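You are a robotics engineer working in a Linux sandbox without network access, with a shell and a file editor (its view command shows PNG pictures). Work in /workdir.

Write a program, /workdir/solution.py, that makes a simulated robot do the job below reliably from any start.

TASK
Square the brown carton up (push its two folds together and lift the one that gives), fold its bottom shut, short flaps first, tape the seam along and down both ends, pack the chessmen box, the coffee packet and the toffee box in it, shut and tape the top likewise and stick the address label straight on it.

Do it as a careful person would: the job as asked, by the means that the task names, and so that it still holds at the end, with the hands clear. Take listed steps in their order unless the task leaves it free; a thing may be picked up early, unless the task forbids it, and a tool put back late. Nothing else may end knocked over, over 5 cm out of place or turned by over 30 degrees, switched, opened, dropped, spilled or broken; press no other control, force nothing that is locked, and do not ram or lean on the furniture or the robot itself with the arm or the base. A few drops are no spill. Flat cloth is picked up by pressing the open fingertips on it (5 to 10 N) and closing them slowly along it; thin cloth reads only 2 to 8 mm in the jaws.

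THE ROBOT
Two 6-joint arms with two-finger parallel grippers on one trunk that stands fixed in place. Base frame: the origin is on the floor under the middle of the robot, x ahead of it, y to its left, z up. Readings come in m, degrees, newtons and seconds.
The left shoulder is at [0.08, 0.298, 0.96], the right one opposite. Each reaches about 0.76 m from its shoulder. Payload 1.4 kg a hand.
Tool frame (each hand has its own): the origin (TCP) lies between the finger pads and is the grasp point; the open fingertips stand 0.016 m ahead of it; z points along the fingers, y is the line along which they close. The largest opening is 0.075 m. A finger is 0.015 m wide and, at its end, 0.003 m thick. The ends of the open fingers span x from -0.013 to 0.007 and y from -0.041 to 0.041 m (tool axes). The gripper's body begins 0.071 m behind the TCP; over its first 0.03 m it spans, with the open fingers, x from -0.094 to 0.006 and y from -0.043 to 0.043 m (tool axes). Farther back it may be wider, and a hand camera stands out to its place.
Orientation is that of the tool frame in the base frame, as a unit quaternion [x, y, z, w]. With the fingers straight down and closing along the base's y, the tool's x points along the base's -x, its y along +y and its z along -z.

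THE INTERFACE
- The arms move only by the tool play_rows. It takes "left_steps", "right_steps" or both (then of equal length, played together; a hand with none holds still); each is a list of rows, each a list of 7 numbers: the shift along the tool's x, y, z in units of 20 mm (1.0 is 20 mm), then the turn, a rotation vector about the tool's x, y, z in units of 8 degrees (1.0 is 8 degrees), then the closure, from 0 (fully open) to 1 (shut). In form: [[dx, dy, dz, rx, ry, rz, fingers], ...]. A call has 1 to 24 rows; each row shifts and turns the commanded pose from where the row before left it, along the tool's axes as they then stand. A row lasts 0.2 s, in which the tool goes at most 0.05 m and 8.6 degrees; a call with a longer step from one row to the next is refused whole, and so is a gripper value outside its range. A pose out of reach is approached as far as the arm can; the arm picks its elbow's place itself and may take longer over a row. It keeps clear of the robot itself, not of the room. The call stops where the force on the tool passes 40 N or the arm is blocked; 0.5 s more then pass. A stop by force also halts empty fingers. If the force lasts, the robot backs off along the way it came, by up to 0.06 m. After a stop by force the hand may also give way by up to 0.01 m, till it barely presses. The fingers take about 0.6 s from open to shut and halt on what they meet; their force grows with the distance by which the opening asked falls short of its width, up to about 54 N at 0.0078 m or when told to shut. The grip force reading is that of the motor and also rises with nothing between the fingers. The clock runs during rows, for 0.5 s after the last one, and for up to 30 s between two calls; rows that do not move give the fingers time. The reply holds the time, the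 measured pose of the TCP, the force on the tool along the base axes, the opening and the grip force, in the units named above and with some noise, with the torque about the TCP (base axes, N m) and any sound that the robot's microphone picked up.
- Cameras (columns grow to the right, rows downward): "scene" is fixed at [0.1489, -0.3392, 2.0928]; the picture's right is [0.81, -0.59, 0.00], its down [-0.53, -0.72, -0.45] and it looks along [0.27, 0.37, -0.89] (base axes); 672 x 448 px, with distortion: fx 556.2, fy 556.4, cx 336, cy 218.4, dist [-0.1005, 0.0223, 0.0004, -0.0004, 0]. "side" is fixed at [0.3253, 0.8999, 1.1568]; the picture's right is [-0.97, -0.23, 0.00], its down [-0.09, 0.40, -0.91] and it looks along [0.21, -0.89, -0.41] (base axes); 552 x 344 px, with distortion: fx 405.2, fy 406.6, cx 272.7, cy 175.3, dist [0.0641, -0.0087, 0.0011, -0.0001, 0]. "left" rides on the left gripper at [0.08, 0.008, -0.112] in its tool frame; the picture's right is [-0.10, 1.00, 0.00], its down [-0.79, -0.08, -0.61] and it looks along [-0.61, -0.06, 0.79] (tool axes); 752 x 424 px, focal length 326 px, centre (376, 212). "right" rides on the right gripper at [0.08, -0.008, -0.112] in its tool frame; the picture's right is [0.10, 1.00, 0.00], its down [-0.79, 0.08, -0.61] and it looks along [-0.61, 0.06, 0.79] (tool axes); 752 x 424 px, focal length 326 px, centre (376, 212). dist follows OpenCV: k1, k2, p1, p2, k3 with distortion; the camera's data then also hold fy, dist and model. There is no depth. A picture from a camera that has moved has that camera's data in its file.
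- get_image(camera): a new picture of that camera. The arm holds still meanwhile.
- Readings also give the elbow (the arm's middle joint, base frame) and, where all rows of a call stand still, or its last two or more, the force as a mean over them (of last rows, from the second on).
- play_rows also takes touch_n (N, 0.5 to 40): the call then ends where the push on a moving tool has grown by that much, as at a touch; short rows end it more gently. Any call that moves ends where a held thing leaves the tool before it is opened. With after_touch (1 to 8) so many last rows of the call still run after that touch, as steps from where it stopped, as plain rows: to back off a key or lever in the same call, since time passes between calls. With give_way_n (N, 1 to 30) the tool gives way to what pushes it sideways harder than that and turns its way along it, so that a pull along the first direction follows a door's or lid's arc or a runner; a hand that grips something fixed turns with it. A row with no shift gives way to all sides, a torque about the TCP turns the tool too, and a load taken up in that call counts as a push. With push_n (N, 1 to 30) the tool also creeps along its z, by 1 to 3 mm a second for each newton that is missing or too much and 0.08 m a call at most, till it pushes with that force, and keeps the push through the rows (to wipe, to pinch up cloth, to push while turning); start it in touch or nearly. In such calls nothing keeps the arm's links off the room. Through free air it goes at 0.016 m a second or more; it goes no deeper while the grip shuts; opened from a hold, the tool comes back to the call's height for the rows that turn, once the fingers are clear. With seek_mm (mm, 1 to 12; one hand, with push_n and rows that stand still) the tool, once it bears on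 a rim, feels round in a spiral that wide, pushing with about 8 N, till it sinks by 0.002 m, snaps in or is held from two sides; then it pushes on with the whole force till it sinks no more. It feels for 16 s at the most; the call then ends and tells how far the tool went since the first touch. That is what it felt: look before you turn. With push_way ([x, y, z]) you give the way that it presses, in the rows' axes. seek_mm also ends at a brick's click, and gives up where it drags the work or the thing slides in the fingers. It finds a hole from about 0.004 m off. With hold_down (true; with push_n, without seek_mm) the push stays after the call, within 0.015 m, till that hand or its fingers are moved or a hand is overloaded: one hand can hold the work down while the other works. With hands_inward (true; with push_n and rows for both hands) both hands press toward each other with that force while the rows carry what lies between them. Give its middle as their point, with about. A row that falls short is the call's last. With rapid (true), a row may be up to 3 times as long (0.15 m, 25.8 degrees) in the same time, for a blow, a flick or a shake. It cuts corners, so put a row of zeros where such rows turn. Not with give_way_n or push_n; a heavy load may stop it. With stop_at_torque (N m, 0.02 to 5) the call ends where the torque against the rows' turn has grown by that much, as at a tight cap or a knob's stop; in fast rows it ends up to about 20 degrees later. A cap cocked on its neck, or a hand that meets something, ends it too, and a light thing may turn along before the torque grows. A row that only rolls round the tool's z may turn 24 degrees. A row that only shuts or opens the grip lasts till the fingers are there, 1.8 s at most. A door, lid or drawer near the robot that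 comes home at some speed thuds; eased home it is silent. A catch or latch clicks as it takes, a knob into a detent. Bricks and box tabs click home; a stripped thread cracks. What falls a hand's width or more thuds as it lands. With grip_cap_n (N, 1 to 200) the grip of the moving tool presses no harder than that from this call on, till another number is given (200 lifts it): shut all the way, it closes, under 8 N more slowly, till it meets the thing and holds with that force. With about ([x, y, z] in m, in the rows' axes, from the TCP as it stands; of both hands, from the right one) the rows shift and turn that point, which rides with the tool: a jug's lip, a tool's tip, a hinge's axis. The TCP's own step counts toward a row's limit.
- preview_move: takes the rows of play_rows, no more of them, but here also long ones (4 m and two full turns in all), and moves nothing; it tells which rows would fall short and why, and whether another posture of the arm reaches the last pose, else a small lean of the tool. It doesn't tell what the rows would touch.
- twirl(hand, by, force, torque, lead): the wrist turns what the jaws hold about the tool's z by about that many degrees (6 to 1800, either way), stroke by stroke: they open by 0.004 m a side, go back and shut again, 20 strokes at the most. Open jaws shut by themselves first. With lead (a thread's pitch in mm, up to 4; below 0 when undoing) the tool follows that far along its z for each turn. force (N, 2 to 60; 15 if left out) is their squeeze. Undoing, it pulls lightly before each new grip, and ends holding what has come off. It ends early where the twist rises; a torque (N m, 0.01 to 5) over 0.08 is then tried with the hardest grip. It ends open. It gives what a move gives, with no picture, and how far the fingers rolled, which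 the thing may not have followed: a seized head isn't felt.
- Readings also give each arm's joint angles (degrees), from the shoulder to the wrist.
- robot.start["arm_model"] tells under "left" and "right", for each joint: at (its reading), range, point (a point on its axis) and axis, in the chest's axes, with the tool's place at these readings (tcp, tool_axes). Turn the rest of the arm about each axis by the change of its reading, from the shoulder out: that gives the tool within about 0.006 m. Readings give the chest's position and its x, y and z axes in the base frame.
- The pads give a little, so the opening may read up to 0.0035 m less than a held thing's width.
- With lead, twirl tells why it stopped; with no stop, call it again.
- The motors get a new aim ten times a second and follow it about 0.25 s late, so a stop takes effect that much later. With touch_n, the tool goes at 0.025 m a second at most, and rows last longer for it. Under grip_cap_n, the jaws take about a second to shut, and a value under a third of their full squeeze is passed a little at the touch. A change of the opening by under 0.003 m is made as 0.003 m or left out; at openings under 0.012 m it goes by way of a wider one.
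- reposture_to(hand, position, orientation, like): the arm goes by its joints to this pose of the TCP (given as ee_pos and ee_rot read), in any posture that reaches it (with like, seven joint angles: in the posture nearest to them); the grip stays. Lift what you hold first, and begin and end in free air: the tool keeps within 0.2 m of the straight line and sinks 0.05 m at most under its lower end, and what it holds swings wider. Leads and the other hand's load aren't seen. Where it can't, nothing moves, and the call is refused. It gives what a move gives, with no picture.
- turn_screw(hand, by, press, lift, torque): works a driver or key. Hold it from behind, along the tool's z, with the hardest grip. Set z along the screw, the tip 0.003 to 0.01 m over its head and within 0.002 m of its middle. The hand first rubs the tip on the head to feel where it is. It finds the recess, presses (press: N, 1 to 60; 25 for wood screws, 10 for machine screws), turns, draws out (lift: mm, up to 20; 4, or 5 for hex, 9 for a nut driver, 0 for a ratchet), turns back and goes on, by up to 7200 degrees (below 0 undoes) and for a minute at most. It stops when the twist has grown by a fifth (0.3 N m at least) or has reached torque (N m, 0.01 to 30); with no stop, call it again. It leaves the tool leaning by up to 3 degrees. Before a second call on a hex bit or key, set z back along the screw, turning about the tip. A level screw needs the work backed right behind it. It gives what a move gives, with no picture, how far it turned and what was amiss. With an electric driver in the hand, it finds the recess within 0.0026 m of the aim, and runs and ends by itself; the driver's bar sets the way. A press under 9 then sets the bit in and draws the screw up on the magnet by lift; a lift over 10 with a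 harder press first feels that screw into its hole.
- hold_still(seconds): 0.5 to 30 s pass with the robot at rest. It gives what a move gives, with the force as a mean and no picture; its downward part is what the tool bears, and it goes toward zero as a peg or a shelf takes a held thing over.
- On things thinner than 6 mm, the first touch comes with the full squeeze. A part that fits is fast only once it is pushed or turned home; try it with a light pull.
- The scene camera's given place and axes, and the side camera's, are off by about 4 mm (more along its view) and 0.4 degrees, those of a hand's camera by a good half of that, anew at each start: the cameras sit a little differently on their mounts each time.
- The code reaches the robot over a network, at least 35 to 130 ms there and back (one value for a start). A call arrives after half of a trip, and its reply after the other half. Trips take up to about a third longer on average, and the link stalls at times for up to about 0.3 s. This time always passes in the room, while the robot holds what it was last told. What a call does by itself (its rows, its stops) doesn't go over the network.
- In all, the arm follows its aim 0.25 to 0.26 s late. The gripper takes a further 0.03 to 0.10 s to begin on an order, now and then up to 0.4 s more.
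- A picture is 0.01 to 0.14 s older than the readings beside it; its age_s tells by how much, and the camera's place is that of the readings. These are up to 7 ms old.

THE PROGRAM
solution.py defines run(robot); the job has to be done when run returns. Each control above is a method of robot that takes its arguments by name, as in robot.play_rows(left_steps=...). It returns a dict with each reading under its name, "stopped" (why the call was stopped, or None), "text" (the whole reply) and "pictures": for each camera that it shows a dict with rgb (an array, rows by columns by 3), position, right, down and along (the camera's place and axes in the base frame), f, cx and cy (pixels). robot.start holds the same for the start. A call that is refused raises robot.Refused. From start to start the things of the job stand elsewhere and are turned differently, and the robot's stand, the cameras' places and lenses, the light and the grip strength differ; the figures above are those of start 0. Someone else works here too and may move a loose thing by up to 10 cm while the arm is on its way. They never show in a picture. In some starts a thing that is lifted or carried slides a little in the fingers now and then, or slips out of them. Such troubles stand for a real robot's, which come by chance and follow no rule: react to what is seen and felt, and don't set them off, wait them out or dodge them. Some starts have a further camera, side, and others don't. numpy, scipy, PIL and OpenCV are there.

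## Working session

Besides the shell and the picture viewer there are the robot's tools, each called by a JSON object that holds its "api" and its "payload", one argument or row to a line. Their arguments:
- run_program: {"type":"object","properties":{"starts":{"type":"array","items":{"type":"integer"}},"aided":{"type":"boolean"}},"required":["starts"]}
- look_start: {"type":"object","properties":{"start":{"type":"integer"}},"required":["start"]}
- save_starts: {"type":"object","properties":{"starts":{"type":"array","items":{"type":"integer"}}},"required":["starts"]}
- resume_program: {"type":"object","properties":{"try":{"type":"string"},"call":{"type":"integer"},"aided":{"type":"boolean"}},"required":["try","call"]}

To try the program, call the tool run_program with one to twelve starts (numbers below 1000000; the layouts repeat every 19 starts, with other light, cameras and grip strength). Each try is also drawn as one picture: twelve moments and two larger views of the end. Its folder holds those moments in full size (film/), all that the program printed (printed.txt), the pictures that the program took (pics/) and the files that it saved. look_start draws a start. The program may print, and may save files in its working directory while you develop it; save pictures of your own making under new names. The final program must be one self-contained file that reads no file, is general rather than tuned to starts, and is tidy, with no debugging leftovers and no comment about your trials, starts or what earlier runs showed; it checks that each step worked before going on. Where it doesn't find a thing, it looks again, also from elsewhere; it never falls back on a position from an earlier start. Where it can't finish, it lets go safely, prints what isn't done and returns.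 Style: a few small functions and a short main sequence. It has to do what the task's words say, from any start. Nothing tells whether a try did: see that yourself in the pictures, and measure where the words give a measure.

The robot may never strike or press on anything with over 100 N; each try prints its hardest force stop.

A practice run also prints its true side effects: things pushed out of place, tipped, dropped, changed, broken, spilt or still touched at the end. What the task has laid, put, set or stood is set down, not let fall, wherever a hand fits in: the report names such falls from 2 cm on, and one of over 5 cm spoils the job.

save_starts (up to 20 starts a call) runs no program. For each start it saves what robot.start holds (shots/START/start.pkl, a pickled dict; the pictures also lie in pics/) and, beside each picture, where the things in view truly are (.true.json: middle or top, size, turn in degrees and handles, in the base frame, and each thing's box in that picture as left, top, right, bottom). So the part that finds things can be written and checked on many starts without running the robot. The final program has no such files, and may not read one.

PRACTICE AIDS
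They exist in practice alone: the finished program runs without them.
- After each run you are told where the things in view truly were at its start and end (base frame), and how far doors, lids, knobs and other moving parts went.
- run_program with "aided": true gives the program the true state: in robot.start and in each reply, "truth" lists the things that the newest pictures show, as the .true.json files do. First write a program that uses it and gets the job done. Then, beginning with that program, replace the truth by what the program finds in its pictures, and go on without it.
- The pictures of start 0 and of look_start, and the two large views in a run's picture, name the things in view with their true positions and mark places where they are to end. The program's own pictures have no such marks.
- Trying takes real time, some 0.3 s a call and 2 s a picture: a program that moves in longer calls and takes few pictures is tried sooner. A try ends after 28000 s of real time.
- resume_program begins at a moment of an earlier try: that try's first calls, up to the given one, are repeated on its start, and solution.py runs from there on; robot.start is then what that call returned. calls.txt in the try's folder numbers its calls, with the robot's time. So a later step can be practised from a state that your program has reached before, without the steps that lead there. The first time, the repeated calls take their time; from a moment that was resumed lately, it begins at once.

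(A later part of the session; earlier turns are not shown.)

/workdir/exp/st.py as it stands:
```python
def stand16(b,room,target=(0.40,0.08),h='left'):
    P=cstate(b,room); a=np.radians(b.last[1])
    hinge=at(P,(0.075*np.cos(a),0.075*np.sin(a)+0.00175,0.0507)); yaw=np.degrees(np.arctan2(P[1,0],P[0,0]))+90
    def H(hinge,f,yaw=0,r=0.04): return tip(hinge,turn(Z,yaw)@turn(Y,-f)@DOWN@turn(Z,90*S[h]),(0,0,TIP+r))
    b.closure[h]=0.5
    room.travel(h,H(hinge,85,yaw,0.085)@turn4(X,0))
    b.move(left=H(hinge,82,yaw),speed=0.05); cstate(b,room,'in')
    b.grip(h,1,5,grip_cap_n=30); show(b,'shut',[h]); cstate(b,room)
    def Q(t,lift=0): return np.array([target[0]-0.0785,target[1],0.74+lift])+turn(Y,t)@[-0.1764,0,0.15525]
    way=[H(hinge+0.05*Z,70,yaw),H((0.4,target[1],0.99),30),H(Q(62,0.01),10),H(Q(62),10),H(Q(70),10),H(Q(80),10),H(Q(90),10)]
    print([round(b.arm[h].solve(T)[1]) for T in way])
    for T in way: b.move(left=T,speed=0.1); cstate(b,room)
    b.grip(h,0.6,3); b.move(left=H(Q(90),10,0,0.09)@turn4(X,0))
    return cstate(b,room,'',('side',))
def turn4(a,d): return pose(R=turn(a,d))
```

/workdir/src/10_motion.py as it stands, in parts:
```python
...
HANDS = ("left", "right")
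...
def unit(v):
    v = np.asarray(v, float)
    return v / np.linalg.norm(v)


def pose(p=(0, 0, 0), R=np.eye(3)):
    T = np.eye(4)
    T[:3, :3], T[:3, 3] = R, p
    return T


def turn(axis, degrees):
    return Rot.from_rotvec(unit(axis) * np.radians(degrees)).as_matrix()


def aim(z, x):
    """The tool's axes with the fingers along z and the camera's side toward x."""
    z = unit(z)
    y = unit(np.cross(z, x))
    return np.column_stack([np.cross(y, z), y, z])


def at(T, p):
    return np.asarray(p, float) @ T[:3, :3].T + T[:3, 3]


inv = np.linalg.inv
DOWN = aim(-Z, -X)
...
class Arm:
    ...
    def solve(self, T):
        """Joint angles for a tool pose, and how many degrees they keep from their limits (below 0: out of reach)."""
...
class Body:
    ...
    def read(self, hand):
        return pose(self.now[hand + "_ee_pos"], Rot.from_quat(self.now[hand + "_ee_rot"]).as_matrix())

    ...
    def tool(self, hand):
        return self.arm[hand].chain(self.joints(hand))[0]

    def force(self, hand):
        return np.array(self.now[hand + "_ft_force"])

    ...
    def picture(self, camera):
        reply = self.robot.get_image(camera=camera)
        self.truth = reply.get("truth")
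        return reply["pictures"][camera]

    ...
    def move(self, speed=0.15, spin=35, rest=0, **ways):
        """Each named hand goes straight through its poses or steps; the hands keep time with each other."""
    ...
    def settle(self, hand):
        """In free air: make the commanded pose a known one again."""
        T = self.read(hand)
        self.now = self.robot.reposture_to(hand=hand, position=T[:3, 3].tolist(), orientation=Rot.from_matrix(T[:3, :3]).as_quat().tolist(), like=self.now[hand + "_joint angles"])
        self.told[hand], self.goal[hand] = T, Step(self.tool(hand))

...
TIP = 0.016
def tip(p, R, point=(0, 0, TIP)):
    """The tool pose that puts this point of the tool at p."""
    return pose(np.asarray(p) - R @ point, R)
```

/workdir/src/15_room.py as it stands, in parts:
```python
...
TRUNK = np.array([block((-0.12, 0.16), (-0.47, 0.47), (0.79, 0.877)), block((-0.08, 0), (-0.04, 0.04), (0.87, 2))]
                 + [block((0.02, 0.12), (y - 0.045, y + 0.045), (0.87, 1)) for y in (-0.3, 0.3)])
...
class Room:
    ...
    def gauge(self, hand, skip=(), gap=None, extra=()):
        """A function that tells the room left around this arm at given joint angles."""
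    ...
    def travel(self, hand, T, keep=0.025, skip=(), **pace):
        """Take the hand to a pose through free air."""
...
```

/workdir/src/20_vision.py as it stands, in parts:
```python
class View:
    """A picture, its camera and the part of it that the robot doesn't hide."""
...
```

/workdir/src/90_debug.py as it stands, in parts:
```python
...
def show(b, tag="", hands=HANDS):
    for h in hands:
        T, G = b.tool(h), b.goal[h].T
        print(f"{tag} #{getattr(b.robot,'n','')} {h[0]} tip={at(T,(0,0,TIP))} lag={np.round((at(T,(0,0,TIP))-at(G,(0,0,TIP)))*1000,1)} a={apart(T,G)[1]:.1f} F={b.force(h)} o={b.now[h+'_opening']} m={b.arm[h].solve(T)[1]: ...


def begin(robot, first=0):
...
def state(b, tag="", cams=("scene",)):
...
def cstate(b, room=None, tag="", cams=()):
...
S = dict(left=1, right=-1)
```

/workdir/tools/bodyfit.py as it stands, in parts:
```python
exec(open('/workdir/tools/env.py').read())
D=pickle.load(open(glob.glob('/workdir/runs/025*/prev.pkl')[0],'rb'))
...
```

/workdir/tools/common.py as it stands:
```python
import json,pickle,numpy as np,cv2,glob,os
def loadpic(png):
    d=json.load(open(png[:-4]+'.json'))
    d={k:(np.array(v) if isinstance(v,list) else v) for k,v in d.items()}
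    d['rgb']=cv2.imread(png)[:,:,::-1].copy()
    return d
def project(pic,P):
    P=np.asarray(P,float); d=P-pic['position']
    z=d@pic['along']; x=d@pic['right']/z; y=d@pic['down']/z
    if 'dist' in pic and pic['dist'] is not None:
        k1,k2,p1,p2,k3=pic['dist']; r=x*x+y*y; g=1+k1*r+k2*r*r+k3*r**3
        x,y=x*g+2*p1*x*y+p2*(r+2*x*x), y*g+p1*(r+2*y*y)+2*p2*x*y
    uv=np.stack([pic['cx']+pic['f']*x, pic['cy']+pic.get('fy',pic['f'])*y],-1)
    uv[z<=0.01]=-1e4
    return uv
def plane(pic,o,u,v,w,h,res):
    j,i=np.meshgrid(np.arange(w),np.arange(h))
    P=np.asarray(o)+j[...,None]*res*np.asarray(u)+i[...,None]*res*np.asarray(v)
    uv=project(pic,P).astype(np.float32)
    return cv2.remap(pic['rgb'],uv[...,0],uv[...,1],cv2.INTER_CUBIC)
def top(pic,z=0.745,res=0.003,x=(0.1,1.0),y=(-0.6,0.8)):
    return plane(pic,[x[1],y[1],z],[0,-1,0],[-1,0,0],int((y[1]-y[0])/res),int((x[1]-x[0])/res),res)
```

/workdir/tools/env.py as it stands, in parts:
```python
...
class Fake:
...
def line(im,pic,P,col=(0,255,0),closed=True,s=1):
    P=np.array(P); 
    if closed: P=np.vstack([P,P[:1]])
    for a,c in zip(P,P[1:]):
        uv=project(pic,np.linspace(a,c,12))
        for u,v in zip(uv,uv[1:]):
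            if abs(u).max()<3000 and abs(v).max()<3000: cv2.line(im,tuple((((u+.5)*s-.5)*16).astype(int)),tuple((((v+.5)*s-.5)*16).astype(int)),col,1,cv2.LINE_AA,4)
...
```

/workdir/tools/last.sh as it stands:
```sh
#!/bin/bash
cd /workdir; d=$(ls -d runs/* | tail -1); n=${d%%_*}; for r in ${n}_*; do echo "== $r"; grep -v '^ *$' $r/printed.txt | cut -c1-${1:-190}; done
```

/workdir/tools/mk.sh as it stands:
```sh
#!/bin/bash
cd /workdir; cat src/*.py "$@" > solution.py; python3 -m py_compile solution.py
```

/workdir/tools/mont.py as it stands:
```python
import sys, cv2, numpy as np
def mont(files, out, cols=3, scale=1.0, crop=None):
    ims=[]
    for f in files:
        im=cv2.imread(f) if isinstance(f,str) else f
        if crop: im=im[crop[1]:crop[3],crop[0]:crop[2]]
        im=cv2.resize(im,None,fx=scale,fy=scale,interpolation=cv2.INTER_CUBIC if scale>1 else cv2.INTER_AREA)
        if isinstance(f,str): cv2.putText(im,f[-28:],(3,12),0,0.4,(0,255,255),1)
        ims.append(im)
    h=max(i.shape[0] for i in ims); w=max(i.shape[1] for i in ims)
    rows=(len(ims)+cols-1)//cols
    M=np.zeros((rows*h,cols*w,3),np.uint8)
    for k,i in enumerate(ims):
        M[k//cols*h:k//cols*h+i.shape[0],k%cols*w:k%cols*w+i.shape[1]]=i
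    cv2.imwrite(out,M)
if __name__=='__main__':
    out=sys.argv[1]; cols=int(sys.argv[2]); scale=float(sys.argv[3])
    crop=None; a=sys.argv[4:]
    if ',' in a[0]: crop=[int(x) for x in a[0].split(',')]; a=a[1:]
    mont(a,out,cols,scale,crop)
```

```bash
cd /workdir
cat > exp/e8.py <<'EOF'
FIRST=43
def test(b,room):
    for h in HANDS: b.settle(h)
    b.move(left=tip((0.465,0.08,1.01),turn(Y,-25)@DOWN@turn(Z,90)))
    C=cstate(b,room); c=C[:3,3]; b.closure.update(left=1,right=1)
    def both(f,**k): return b.move(left=f('left'),right=f('right'),**k)
    def P(h,a,r=0.05):
        s=S[h]
        hinge=c+[0,s*0.11,0.047]; k,n=np.cos(np.radians(a)),np.sin(np.radians(a))
        d=np.array([0,-s*n,k]); out=np.array([0,s*k,n])
        return tip(hinge+r*d+0.005*out,turn(Y,-15)@turn(X,-s*np.interp(a,(0,90,135),(50,40,22)))@DOWN)
    for h in HANDS: print([round(b.arm[h].solve(P(h,a))[1]) for a in (-20,0,45,90,135)])
    [room.travel(h,P(h,-25)) for h in HANDS]; show(b,'ready')
    def go(a0,a1):
        A=np.linspace(a0,a1,2+abs(a1-a0)//15); both(lambda h:[P(h,a) for a in A],speed=0.08); cstate(b,room,f'at {a1} {b.force("left")} {b.force("right")}')
    for top in (20,45,90,110,135):
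        go(-10,top)
        if top==135: state(b,'',('side','scene'))
        go(top,-10)
    b.now=b.robot.hold_still(seconds=20); cstate(b,room)
    go(30,135); b.now=b.robot.hold_still(seconds=30); go(135,-10)
    b.now=b.robot.hold_still(seconds=20); cstate(b,room)
EOF
tools/mk.sh exp/e8.py
```

```text
(no output)
```

{"api": "resume_program", "payload": {
  "try": "026_start16",
  "call": 43,
  "aided": true
}}

```text
start 16: the program ran to its end; ended at 194 s after 22 calls; force stops 0; side effects: none; picture: runs/027_start16/film.png
truly, at the start (base frame, m): brown carton middle [0.425, 0.19, 0.742], turned -90.0 degrees; chessmen box middle [0.528, -0.234, 0.761], turned 90.0 degrees; brown carton inside top [0.38, 0.19, 0.818], turned -90.0 degrees; coffee packet middle [0.655, -0.317, 0.76], turned -19.0 degrees; toffee box middle [0.601, 0.009, 0.757], turned 64.0 degrees; address label middle [0.355, -0.255, 0.815], turned -90.0 degrees; brown carton front bottom flap middle [0.336, 0.19, 0.742], turned to 0.0 degrees (shut 90.0, open 0.0); brown carton back bottom flap middle [0.336, 0.04, 0.751], turned to 0.0 degrees (shut 90.0, open 0.0); brown carton left bottom flap middle [0.34, 0.225, 0.748], turned to 0.0 degrees (shut 90.0, open 0.0); brown carton right bottom flap middle [0.34, 0.005, 0.744], turned to -0.0 degrees (shut 90.0, open 0.0); brown carton back wall middle [0.425, 0.04, 0.751], turned to 178.0 degrees (shut 90.0, open 0.0); brown carton left wall middle [0.425, 0.225, 0.748], turned to 2.0 degrees (shut 90.0, open 0.0); brown carton right wall middle [0.425, 0.005, 0.744], turned to 2.0 degrees (shut 90.0, open 0.0); brown carton front top flap middle [0.514, 0.19, 0.742], turned to 0.0 degrees (shut 90.0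, open 0.0); brown carton back top flap middle [0.514, 0.04, 0.751], turned to 0.0 degrees (shut 90.0, open 0.0); brown carton left top flap middle [0.51, 0.225, 0.748], turned to 0.0 degrees (shut 90.0, open 0.0)
truly, at the end (base frame, m): brown carton middle [0.311, 0.082, 0.866], turned -89.0 degrees; chessmen box middle [0.528, -0.234, 0.761], turned 90.0 degrees; brown carton inside top [0.388, 0.083, 0.911], turned -89.0 degrees; coffee packet middle [0.655, -0.317, 0.76], turned -19.0 degrees; toffee box middle [0.601, 0.009, 0.757], turned 64.0 degrees; address label middle [0.355, -0.255, 0.815], turned -90.0 degrees; brown carton right bottom flap middle [0.391, 0.004, 0.925], turned to 71.4 degrees (shut 90.0, open 0.0); brown carton left bottom flap middle [0.386, 0.155, 0.923], turned to 74.5 degrees (shut 90.0, open 0.0); brown carton left wall middle [0.387, 0.192, 0.866], turned to 87.4 degrees (shut 90.0, open 0.0); brown carton right wall middle [0.39, -0.032, 0.866], turned to 87.4 degrees (shut 90.0, open 0.0); brown carton front bottom flap middle [0.311, 0.082, 0.955], turned to -0.6 degrees (shut 90.0, open 0.0); brown carton back bottom flap middle [0.466, 0.078, 0.955], turned to -0.8 degrees (shut 90.0, open 0.0); brown carton back wall middle [0.465, 0.078, 0.866], turned to 92.6 degrees (shut 90.0, open 0.0); brown carton left top flap middle [0.387, 0.191, 0.782], turned to 1.0 degrees (shut 90.0, open 0.0); brown carton right top flap middle [0.39, -0.032, 0.782], turned to 0.0 degrees (shut 90.0, open 0.0); brown carton front top flap middle [0.312, 0.082, 0.778], turned to 0.1 degrees (shut 90.0, open 0.0)
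truly, parts that move: brown carton front bottom flap turns from 90 (shut) to 0 (open) degrees: 0 at the start, -0.7 to 0 on the way, -0.6 at the end; brown carton back bottom flap turns from 90 (shut) to 0 (open) degrees: 0 at the start, -4.2 to 8.9 on the way, -0.8 at the end; brown carton left bottom flap turns from 90 (shut) to 0 (open) degrees: 0 at the start, 0 to 123.8 on the way, 74.5 at the end; brown carton right bottom flap turns from 90 (shut) to 0 (open) degrees: -0 at the start, -0 to 118.8 on the way, 71.4 at the end; brown carton back wall turns from 90 (shut) to 0 (open) degrees: 178 at the start, 89.6 to 178 on the way, 92.6 at the end; brown carton left wall turns from 90 (shut) to 0 (open) degrees: 2 at the start, 2 to 90.4 on the way, 87.4 at the end; brown carton right wall turns from 90 (shut) to 0 (open) degrees: 2 at the start, 2 to 90.4 on the way, 87.4 at the end; brown carton front top flap turns from 90 (shut) to 0 (open) degrees: 0 at the start, -0.4 to 1 on the way, 0.1 at the end
```

```bash
cd /workdir; tools/last.sh
```

```text
== runs/027_start16
 #46 c=[0.388 0.081 0.866] yaw=-91 z=[-0.  0.  1.] a=87 top=[0. 0. 1. 0.] bot=[ 0. -0.  1. -0.]
[29, 32, 42, 51, 52]
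[49, 50, 58, 65, 55]
   travel left lacks 0.003
ready #48 l tip=[0.3871 0.2163 0.9567] lag=[-0.6  0.1  0.2] a=0.4 F=[-1.2  0.  -0.8] o=0.0 m=28
ready #48 r tip=[ 0.3884 -0.0568  0.9561] lag=[ 0.7 -1.6 -0.5] a=0.3 F=[4.7 1.2 0.4] o=0.0 m=48
at 20 [3.5 5.4 1.3] [-5.2 -6.4 -0.9] #49 c=[0.387 0.08  0.866] yaw=-90 z=[ 0. -0.  1.] a=87 top=[1. 0. 1. 1.] bot=[ 0. 13.  1. 12.]
at -10 [-4.3 -1.9 -1.1] [3.5 1.  1. ] #50 c=[0.387 0.08  0.866] yaw=-90 z=[ 0. -0.  1.] a=87 top=[1. 0. 1. 1.] bot=[0. 1. 1. 1.]
at 45 [2.7 6.8 2.2] [-3.2 -6.4  0.4] #51 c=[0.388 0.08  0.866] yaw=-90 z=[-0.  0.  1.] a=87 top=[1. 0. 1. 1.] bot=[ 0. 36.  1. 38.]
at -10 [-2.7 -1.1 -1.9] [-3.7 -0.2 -1.7] #52 c=[0.387 0.08  0.866] yaw=-89 z=[-0. -0.  1.] a=87 top=[1. 0. 1. 1.] bot=[ 0. 15.  1. 16.]
at 90 [0.2 4.1 4.5] [-0.1 -3.9  5.3] #53 c=[0.387 0.08  0.866] yaw=-89 z=[-0.  0.  1.] a=87 top=[1. 0. 1. 1.] bot=[-1. 80. -0. 84.]
at -10 [-3.8 -1.3 -1.4] [-1.9  0.2 -1.1] #54 c=[0.387 0.08  0.866] yaw=-89 z=[-0. -0.  1.] a=87 top=[1. 0. 1. 1.] bot=[-1. 40. -0. 42.]
at 110 [-4.5  0.5  2.1] [-2.5 -3.3  3.3] #55 c=[0.389 0.08  0.866] yaw=-89 z=[0. 0. 1.] a=87 top=[-0.  0.  1.  1.] bot=[ -1.  98.  -0. 102.]
at -10 [-3.6 -1.2 -0.1] [3.  1.1 0. ] #56 c=[0.388 0.08  0.866] yaw=-89 z=[-0.  0.  1.] a=87 top=[0. 0. 1. 1.] bot=[-1. 49. -1. 52.]
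at 135 [-0.6 -0.1  4.6] [2.1 1.8 3.9] #57 c=[0.389 0.08  0.866] yaw=-89 z=[-0.  0.  1.] a=87 top=[0. 0. 1. 1.] bot=[ -1. 118.  -1. 124.]
 t=114 C=[0.312, 0.082, 0.866] y=-89.0 t=90 bbf=-1 fbf=-1 lbf=124 rbf=118 ftf=0 ltf=1 rtf=0 bw=93 lw=87 rw=87
at -10 [-4.2 -1.6 -0.5] [ 5.5  1.3 -0.5] #60 c=[0.389 0.08  0.866] yaw=-89 z=[-0.  0.  1.] a=87 top=[0. 0. 1. 1.] bot=[-1. 61. -1. 64.]
 #61 c=[0.389 0.08  0.866] yaw=-89 z=[-0.  0.  1.] a=87 top=[0. 0. 1. 1.] bot=[-1. 61. -1. 64.]
at 135 [ 1.7 -0.9  0.1] [-2.3  0.   2.2] #62 c=[0.389 0.08  0.866] yaw=-89 z=[-0.  0.  1.] a=87 top=[0. 0. 1. 1.] bot=[ -1. 118.  -1. 124.]
at -10 [-2.3 -1.4 -0.8] [4.1 2.1 0.8] #64 c=[0.388 0.08  0.866] yaw=-89 z=[-0.  0.  1.] a=87 top=[0. 0. 1. 1.] bot=[-1. 71. -1. 74.]
 #65 c=[0.388 0.08  0.866] yaw=-89 z=[-0.  0.  1.] a=87 top=[0. 0. 1. 1.] bot=[-1. 71. -1. 74.]
```

```bash
cd /workdir
cat > exp/e8.py <<'EOF'
FIRST=65
def test(b,room):
    for h in HANDS: b.settle(h)
    C=cstate(b,room); c=C[:3,3]; b.closure.update(left=1,right=1)
    def both(f,**k): return b.move(left=f('left'),right=f('right'),**k)
    def wait(s):
        for _ in range(s//30): b.now=b.robot.hold_still(seconds=30)
    def P(h,a,r=0.05):
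        s=S[h]
        hinge=c+[0,s*0.11,0.047]; k,n=np.cos(np.radians(a)),np.sin(np.radians(a))
        d=np.array([0,-s*n,k]); out=np.array([0,s*k,n])
        return tip(hinge+r*d+0.005*out,turn(Y,-15)@turn(X,-s*np.interp(a,(0,90,135),(50,40,22)))@DOWN)
    def go(a0,a1):
        A=np.linspace(a0,a1,2+abs(a1-a0)//15); both(lambda h:[P(h,a) for a in A],speed=0.08); cstate(b,room,f'at {a1} {b.force("left")} {b.force("right")}')
    go(-10,135); wait(30); go(135,60)
    go(60,135); wait(60); go(135,60)
    go(60,135); wait(60); go(135,0)
    def P(h,a,r=0.05):
        s=S[h]
        hinge=c+[s*0.075,s*0.004,0.0507]; k,n=np.cos(np.radians(a)),np.sin(np.radians(a))
        d=np.array([-s*n,0,k]); out=np.array([s*k,0,n])
        return tip(hinge+r*d+0.005*out,turn(X,-s*np.interp(a,(0,90),(25,35)))@turn(Y,np.interp(a,(0,90),(10,-10) if s>0 else (-30,-30)))@DOWN@turn(Z,s*80))
    for h in HANDS: print([round(b.arm[h].solve(P(h,a))[1]) for a in (-20,0,45,90)])
EOF
tools/mk.sh exp/e8.py
```

```text
(no output)
```

{"api": "resume_program", "payload": {
  "try": "027_start16",
  "call": 65,
  "aided": true
}}

```text
start 16: the program ran to its end; ended at 362 s after 13 calls; force stops 0; side effects: none; picture: runs/028_start16/film.png
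truly, at the start (base frame, m): brown carton middle [0.425, 0.19, 0.742], turned -90.0 degrees; chessmen box middle [0.528, -0.234, 0.761], turned 90.0 degrees; brown carton inside top [0.38, 0.19, 0.818], turned -90.0 degrees; coffee packet middle [0.655, -0.317, 0.76], turned -19.0 degrees; toffee box middle [0.601, 0.009, 0.757], turned 64.0 degrees; address label middle [0.355, -0.255, 0.815], turned -90.0 degrees; brown carton front bottom flap middle [0.336, 0.19, 0.742], turned to 0.0 degrees (shut 90.0, open 0.0); brown carton back bottom flap middle [0.336, 0.04, 0.751], turned to 0.0 degrees (shut 90.0, open 0.0); brown carton left bottom flap middle [0.34, 0.225, 0.748], turned to 0.0 degrees (shut 90.0, open 0.0); brown carton right bottom flap middle [0.34, 0.005, 0.744], turned to -0.0 degrees (shut 90.0, open 0.0); brown carton back wall middle [0.425, 0.04, 0.751], turned to 178.0 degrees (shut 90.0, open 0.0); brown carton left wall middle [0.425, 0.225, 0.748], turned to 2.0 degrees (shut 90.0, open 0.0); brown carton right wall middle [0.425, 0.005, 0.744], turned to 2.0 degrees (shut 90.0, open 0.0); brown carton front top flap middle [0.514, 0.19, 0.742], turned to 0.0 degrees (shut 90.0, open 0.0); brown carton back top flap middle [0.514, 0.04, 0.751], turned to 0.0 degrees (shut 90.0, open 0.0); brown carton left top flap middle [0.51, 0.225, 0.748], turned to 0.0 degrees (shut 90.0, open 0.0)
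truly, at the end (base frame, m): brown carton middle [0.312, 0.082, 0.866], turned -89.0 degrees; chessmen box middle [0.528, -0.234, 0.761], turned 90.0 degrees; brown carton inside top [0.389, 0.083, 0.911], turned -89.0 degrees; coffee packet middle [0.655, -0.317, 0.76], turned -19.0 degrees; toffee box middle [0.601, 0.009, 0.757], turned 64.0 degrees; address label middle [0.355, -0.255, 0.815], turned -90.0 degrees; brown carton right bottom flap middle [0.391, 0.005, 0.924], turned to 72.9 degrees (shut 90.0, open 0.0); brown carton left bottom flap middle [0.386, 0.155, 0.923], turned to 74.9 degrees (shut 90.0, open 0.0); brown carton right wall middle [0.39, -0.032, 0.866], turned to 87.4 degrees (shut 90.0, open 0.0); brown carton left wall middle [0.387, 0.192, 0.866], turned to 87.4 degrees (shut 90.0, open 0.0); brown carton front bottom flap middle [0.311, 0.082, 0.955], turned to -0.6 degrees (shut 90.0, open 0.0); brown carton back bottom flap middle [0.466, 0.078, 0.955], turned to -0.9 degrees (shut 90.0, open 0.0); brown carton back wall middle [0.465, 0.078, 0.866], turned to 92.6 degrees (shut 90.0, open 0.0); brown carton right top flap middle [0.39, -0.032, 0.782], turned to 0.0 degrees (shut 90.0, open 0.0); brown carton left top flap middle [0.387, 0.191, 0.782], turned to 0.9 degrees (shut 90.0, open 0.0); brown carton front top flap middle [0.312, 0.082, 0.778], turned to 0.2 degrees (shut 90.0, open 0.0)
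truly, parts that move: brown carton front bottom flap turns from 90 (shut) to 0 (open) degrees: 0 at the start, -0.7 to 0 on the way, -0.6 at the end; brown carton back bottom flap turns from 90 (shut) to 0 (open) degrees: 0 at the start, -0.9 to 0.8 on the way, -0.9 at the end; brown carton left bottom flap turns from 90 (shut) to 0 (open) degrees: 0 at the start, 0 to 124.5 on the way, 74.9 at the end; brown carton right bottom flap turns from 90 (shut) to 0 (open) degrees: -0 at the start, -0 to 121.1 on the way, 72.9 at the end; brown carton back wall turns from 90 (shut) to 0 (open) degrees: 178 at the start, 92.6 to 178 on the way, 92.6 at the end; brown carton left wall turns from 90 (shut) to 0 (open) degrees: 2 at the start, 2 to 87.4 on the way, 87.4 at the end; brown carton right wall turns from 90 (shut) to 0 (open) degrees: 2 at the start, 2 to 87.4 on the way, 87.4 at the end; brown carton front top flap turns from 90 (shut) to 0 (open) degrees: 0 at the start, -0.4 to 1 on the way, 0.2 at the end
```

```bash
cd /workdir; tools/last.sh
```

```text
== runs/028_start16
 #67 c=[0.388 0.08  0.866] yaw=-89 z=[-0.  0.  1.] a=87 top=[0. 0. 0. 1.] bot=[-1. 71. -1. 74.]
at 135 [-1.  -0.1  3.9] [ 0.7 -0.1  3.3] #68 c=[0.389 0.08  0.866] yaw=-89 z=[-0.  0.  1.] a=87 top=[0. 0. 0. 1.] bot=[ -1. 120.  -1. 124.]
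at 60 [-2.6 -0.9 -0.5] [5.8 3.  0.1] #70 c=[0.388 0.08  0.866] yaw=-89 z=[-0.  0.  1.] a=87 top=[0. 0. 0. 1.] bot=[-1. 73. -1. 75.]
at 135 [-2.9  0.2  2. ] [-1.5 -1.   1. ] #71 c=[0.388 0.08  0.866] yaw=-89 z=[-0.  0.  1.] a=87 top=[0. 0. 0. 1.] bot=[ -1. 121.  -1. 124.]
at 60 [-1.5 -0.8 -3. ] [ 0.1  0.6 -1.6] #74 c=[0.388 0.08  0.866] yaw=-89 z=[-0.  0.  1.] a=87 top=[0. 0. 0. 1.] bot=[-1. 73. -1. 75.]
at 135 [-3.   0.4  2.1] [-2.2 -2.9  2.7] #75 c=[0.388 0.08  0.866] yaw=-89 z=[-0.  0.  1.] a=87 top=[0. 0. 0. 1.] bot=[ -1. 120.  -1. 124.]
at 0 [-4.6 -2.  -1.3] [ 3.1  0.5 -0.3] #78 c=[0.388 0.08  0.866] yaw=-89 z=[-0.  0.  1.] a=87 top=[0. 0. 0. 1.] bot=[-1. 73. -1. 75.]
[-34, -20, 21, 50]
[53, 52, 62, 69]
```

```bash
cd /workdir; for r in 002 003 004; do ls runs/${r}_start16/pics/*.png | xargs -n1 basename | tr '\n' ' '; echo; done; python3 tools/mont.py v/a.png 5 0.35 $(ls runs/00[23]_start16/pics/*left.png)
```

```text
000_left.png 000_right.png 000_scene.png 000_side.png 002_left.png 004_left.png 006_left.png 009_left.png 011_left.png 013_left.png 015_left.png 019_right.png 021_right.png 024_right.png 025_scene.png 026_side.png 
000_left.png 000_right.png 000_scene.png 000_side.png 005_left.png 009_left.png 014_left.png 019_left.png 024_left.png 028_left.png 032_left.png 059_side.png 
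000_left.png 000_right.png 000_scene.png 000_side.png 004_left.png 006_left.png 009_left.png 019_side.png 021_side.png 023_side.png 026_side.png 028_side.png 030_side.png 032_side.png 035_side.png 037_side.png 039_side.png 042_side.png 043_scene.png 
```

View /workdir/v/a.png

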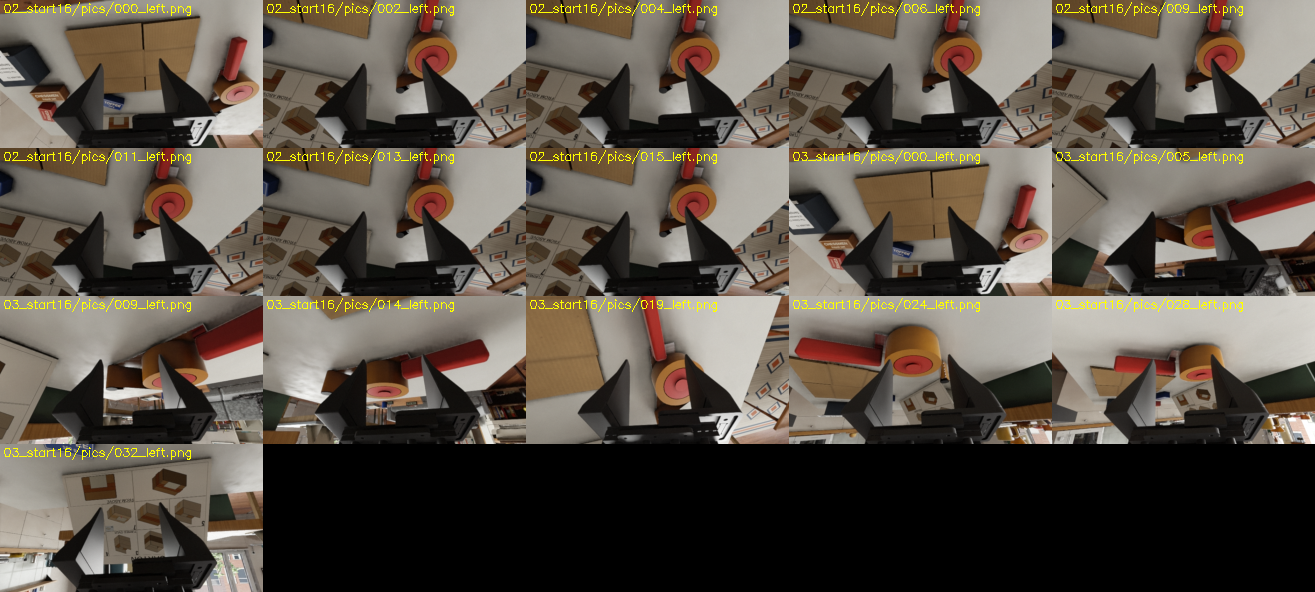

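```bash
cd /workdir; cat > exp/e8.py <<'EOF'
FIRST=78
def peek(b,room,h,target,way,dist):
    g=room.gauge(h); best=[]
    for up in range(0,360,15):
        C=pose([0.08,0,-0.112],aim([-0.3,0,0.95],X))
        T=pose(np.array(target)-dist*unit(way),aim(way,turn(Z,up)@X+0.3*Z))@inv(C); q,m=b.arm[h].solve(T)
        best.append((min(m,g(q)*1000),up,T))
    s,up,T=max(best,key=lambda a:a[:2])
    if s>3: room.travel(h,T,rest=2); b.picture(h)
    else: print('no view',way,s)
def test(b,room):
    for h in HANDS: b.settle(h)
    C=cstate(b,room); c=C[:3,3]; b.closure.update(left=0,right=1)
    def both(f,**k): return b.move(left=f('left'),right=f('right'),**k)
    G=pose((0.415,0.406,0.769),turn(Z,10))
    for t,w,d in (((0.2,-0.01,0),(0.25,0,-1),0.22),((0.22,-0.02,0),(0.2,1,-0.7),0.2),((0.22,-0.02,0),(0.5,-1,-0.9),0.2),((0.1,0,0),(0.1,1,-0.8),0.24),((0.05,0,0),(0,0,-1),0.24)):
        peek(b,room,'left',at(G,t),w,d)
    b.closure.update(left=1)
    def P(h,a,r=0.055):
        s=S[h]
        hinge=c+[s*0.075,s*0.008,0.0507]; k,n=np.cos(np.radians(a)),np.sin(np.radians(a))
        d=np.array([-s*n,0,k]); out=np.array([s*k,0,n])
        return tip(hinge+r*d+0.005*out,turn(X,-s*np.interp(a,(0,90),(20,38)))@turn(Y,-(18 if s>0 else np.interp(a,(0,90),(50,30))))@DOWN,(0.003+s*0.004,0,TIP))
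    for h in HANDS: print([round(b.arm[h].solve(P(h,a))[1]) for a in (-20,0,45,90)])
    [room.travel(h,P(h,-25)) for h in HANDS]; show(b,'ready')
    for a in (0,10,20,30,45,60,75,90):
        both(lambda h:P(h,a),speed=0.05); cstate(b,room,f'at {a} {b.force("left")} {b.force("right")}')
    state(b,'',('side','scene'))
EOF
tools/mk.sh exp/e8.py
```

```text
(no output)
```

{"api": "resume_program", "payload": {
  "try": "028_start16",
  "call": 78,
  "aided": true
}}

```text
start 16: the program ran to its end; ended at 421 s after 29 calls; force stops 1, the hardest at 42 N; side effects: parcel back bottom is still touched; parcel front bottom is still touched; picture: runs/029_start16/film.png
truly, at the start (base frame, m): brown carton middle [0.425, 0.19, 0.742], turned -90.0 degrees; chessmen box middle [0.528, -0.234, 0.761], turned 90.0 degrees; brown carton inside top [0.38, 0.19, 0.818], turned -90.0 degrees; coffee packet middle [0.655, -0.317, 0.76], turned -19.0 degrees; toffee box middle [0.601, 0.009, 0.757], turned 64.0 degrees; address label middle [0.355, -0.255, 0.815], turned -90.0 degrees; brown carton front bottom flap middle [0.336, 0.19, 0.742], turned to 0.0 degrees (shut 90.0, open 0.0); brown carton back bottom flap middle [0.336, 0.04, 0.751], turned to 0.0 degrees (shut 90.0, open 0.0); brown carton left bottom flap middle [0.34, 0.225, 0.748], turned to 0.0 degrees (shut 90.0, open 0.0); brown carton right bottom flap middle [0.34, 0.005, 0.744], turned to -0.0 degrees (shut 90.0, open 0.0); brown carton back wall middle [0.425, 0.04, 0.751], turned to 178.0 degrees (shut 90.0, open 0.0); brown carton left wall middle [0.425, 0.225, 0.748], turned to 2.0 degrees (shut 90.0, open 0.0); brown carton right wall middle [0.425, 0.005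, 0.744], turned to 2.0 degrees (shut 90.0, open 0.0); brown carton front top flap middle [0.514, 0.19, 0.742], turned to 0.0 degrees (shut 90.0, open 0.0); brown carton back top flap middle [0.514, 0.04, 0.751], turned to 0.0 degrees (shut 90.0, open 0.0); brown carton left top flap middle [0.51, 0.225, 0.748], turned to 0.0 degrees (shut 90.0, open 0.0)
truly, at the end (base frame, m): brown carton middle [0.357, 0.065, 0.866], turned -81.0 degrees; chessmen box middle [0.528, -0.234, 0.761], turned 90.0 degrees; brown carton inside top [0.434, 0.077, 0.911], turned -81.0 degrees; coffee packet middle [0.655, -0.317, 0.76], turned -19.0 degrees; toffee box middle [0.601, 0.009, 0.757], turned 64.0 degrees; address label middle [0.355, -0.255, 0.815], turned -90.0 degrees; brown carton front bottom flap middle [0.364, 0.066, 0.955], turned to 8.9 degrees (shut 90.0, open 0.0); brown carton back bottom flap middle [0.508, 0.088, 0.954], turned to 2.8 degrees (shut 90.0, open 0.0); brown carton left bottom flap middle [0.422, 0.151, 0.923], turned to 74.9 degrees (shut 90.0, open 0.0); brown carton back wall middle [0.509, 0.088, 0.866], turned to 90.1 degrees (shut 90.0, open 0.0); brown carton right bottom flap middle [0.445, 0.002, 0.924], turned to 72.8 degrees (shut 90.0, open 0.0); brown carton left wall middle [0.417, 0.187, 0.866], turned to 89.9 degrees (shut 90.0, open 0.0); brown carton front top flap middle [0.355, 0.065, 0.778], turned to -3.1 degrees (shut 90.0, open 0.0); brown carton right wall middle [0.451, -0.034, 0.866], turned to 89.9 degrees (shut 90.0, open 0.0); brown carton left top flap middle [0.416, 0.186, 0.781], turned to 1.3 degrees (shut 90.0, open 0.0); brown carton back top flap middle [0.503, 0.087, 0.777], turned to 9.5 degrees (shut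 90.0, open 0.0)
truly, parts that move: brown carton front bottom flap turns from 90 (shut) to 0 (open) degrees: 0 at the start, -0.6 to 10.5 on the way, 8.9 at the end; brown carton back bottom flap turns from 90 (shut) to 0 (open) degrees: 0 at the start, -0.9 to 10 on the way, 2.8 at the end; brown carton left bottom flap turns from 90 (shut) to 0 (open) degrees: 0 at the start, 0 to 124.5 on the way, 74.9 at the end; brown carton right bottom flap turns from 90 (shut) to 0 (open) degrees: -0 at the start, -0 to 121.1 on the way, 72.8 at the end; brown carton back wall turns from 90 (shut) to 0 (open) degrees: 178 at the start, 89.9 to 178 on the way, 90.1 at the end; brown carton left wall turns from 90 (shut) to 0 (open) degrees: 2 at the start, 2 to 90.1 on the way, 89.9 at the end; brown carton right wall turns from 90 (shut) to 0 (open) degrees: 2 at the start, 2 to 90.1 on the way, 89.9 at the end; brown carton front top flap turns from 90 (shut) to 0 (open) degrees: 0 at the start, -12.7 to 0.2 on the way, -3.1 at the end
```

```bash
cd /workdir; tools/last.sh; python3 tools/mont.py v/a.png 2 1 $(ls runs/029_start16/pics/*.png | grep -v 000_ | head -6)
```

```text
== runs/029_start16
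 #80 c=[0.388 0.08  0.866] yaw=-89 z=[-0.  0.  1.] a=87 top=[0. 0. 0. 1.] bot=[-1. 73. -1. 75.]
[28, 30, 44, 62]
[45, 47, 58, 60]
ready #97 l tip=[0.4978 0.0893 0.9677] lag=[-0.1  0.5  1.3] a=0.4 F=[-2.3  0.3 -0.6] o=0.0 m=28
ready #97 r tip=[0.2855 0.0727 0.9651] lag=[0.4 0.4 1.4] a=0.4 F=[-0.7  2.   2.6] o=0.0 m=44
at 0 [ 6.5 -0.3  0.9] [-3.3 -4.  -1.4] #98 c=[0.384 0.078 0.866] yaw=-88 z=[-0.  0.  1.] a=88 top=[0. 0. 2. 1.] bot=[ 1. 73.  1. 75.]
at 10 [ 7.  -2.7  2.7] [-3.  -2.5 -1.5] #99 c=[0.387 0.076 0.866] yaw=-86 z=[-0. -0.  1.] a=89 top=[0. 0. 1. 1.] bot=[ 4. 73.  5. 75.]
at 20 [10.2 -2.8  2.5] [-4.9 -2.8 -0.4] #100 c=[0.389 0.075 0.866] yaw=-85 z=[-0. -0.  1.] a=90 top=[0. 0. 1. 1.] bot=[ 8. 73. 10. 75.]
at 30 [11.6 -1.3  1.9] [-5.6  0.4  2.1] #101 c=[0.391 0.075 0.866] yaw=-84 z=[-0. -0.  1.] a=90 top=[0. 0. 1. 1.] bot=[ 9. 73. 10. 75.]
at 45 [11.   0.4  6.7] [-12.3  -4.7  -0.1] #102 c=[0.393 0.076 0.866] yaw=-84 z=[-0. -0.  1.] a=90 top=[-1.  0.  2.  1.] bot=[ 9. 73. 10. 75.]
at 60 [9.7 2.5 6.2] [-17.4  -8.2   7.5] #103 c=[0.401 0.076 0.866] yaw=-84 z=[0. 0. 1.] a=90 top=[-4.  0.  8.  1.] bot=[10. 73. 10. 75.]
at 75 [18.6  2.5  7.1] [-20.2  -9.1  18.3] #104 c=[0.414 0.079 0.864] yaw=-83 z=[0.01 0.   1.  ] a=90 top=[-13.   0.  17.   1.] bot=[10. 74. 10. 75.]
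   STOP stopped in row 2 (right hand): the force on the tool passed its limit at 42 N (the readings are from after the stop); the commande
at 90 [0.8 1.2 8.6] [-0.1  0.1  2. ] #105 c=[0.434 0.077 0.866] yaw=-81 z=[0. 0. 1.] a=90 top=[-3.  0. 10.  1.] bot=[ 9. 73.  3. 75.]
 t=421 C=[0.357, 0.065, 0.866] y=-81.0 t=90 bbf=3 fbf=9 lbf=75 rbf=73 btf=10 ftf=-3 ltf=1 bw=90 lw=90 rw=90
```

View /workdir/v/a.png

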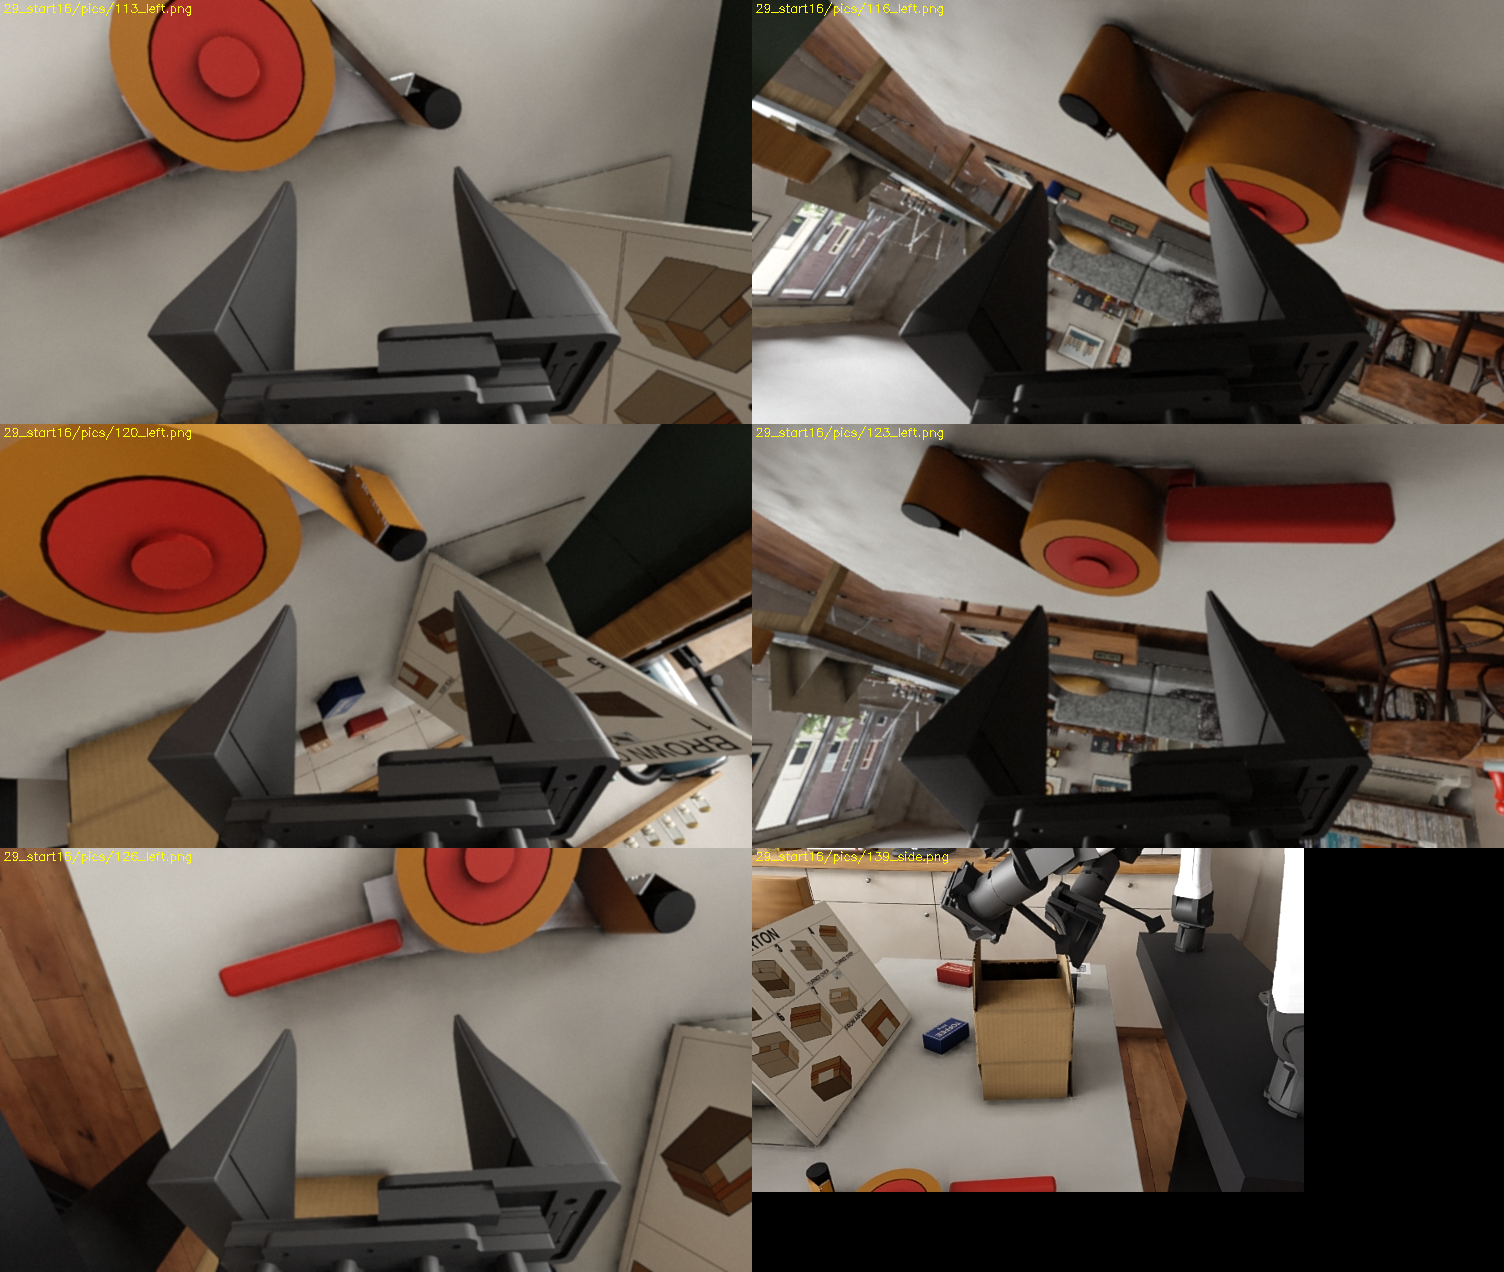

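```bash
cd /workdir
cat >> tools/env.py <<'EOF'
def runpics(run,cam=None):
    """Views of a run's own pictures, hand cameras corrected by begin()'s offsets."""
    d=sorted(glob.glob(f'/workdir/runs/{run}*'))[0]; b=begin(Fake(16)); out=[]
    files=[f for f in sorted(glob.glob(d+'/pics/*.png'),key=lambda f:int(os.path.basename(f).split('_')[0])) if '/000_' not in f]
    L=pickle.load(open(d+'/log.pkl','rb')); files=files[-sum(r['name']=='get_image' for r in L):]
    for r in L:
        if 'left_ee_pos' in r: b.now=r
        if r['name']=='get_image':
            f=files.pop(0); p=loadpic(f); c=r['args']['camera']
            if c in HANDS:
                T=b.tool(c)@inv(b.read(c))@View(p).given; p.update(position=T[:3,3],right=T[:3,0],down=T[:3,1],along=T[:3,2])
            p.update(file=f,cam=c,now=b.now,truth={t['name']:t for t in r.get('truth') or []})
            if cam in(None,c): out.append(p)
    return out
EOF
python3 - <<'EOF'
exec(open('/workdir/tools/env.py').read())
P=runpics('029','left'); G=pose((0.415,0.406,0.769),turn(Z,10)); ims=[]
res=0.0005
for p,z in ((P[0],0.025),(P[0],-0.027),(P[4],0.017),(P[4],-0.027)):
    im=plane(p,at(G,(-0.08,0.1,z)),G[:3,0],-G[:3,1],720,340,res)[:,:,::-1].copy()
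    for x in np.arange(-0.05,0.28,0.05): u=int((x+0.08)/res); cv2.line(im,(u,0),(u,340),(0,160,0)); cv2.putText(im,f'{x:.2f}',(u,335),0,0.4,(255,0,0))
    for y in np.arange(-0.05,0.1,0.05): v=int((0.1-y)/res); cv2.line(im,(0,v),(720,v),(0,160,0)); cv2.putText(im,f'{y:.2f}',(0,v),0,0.4,(255,0,0))
    ims.append(im)
mont(ims,'/workdir/v/a.png',2)
EOF
```

```text
(no output)
```

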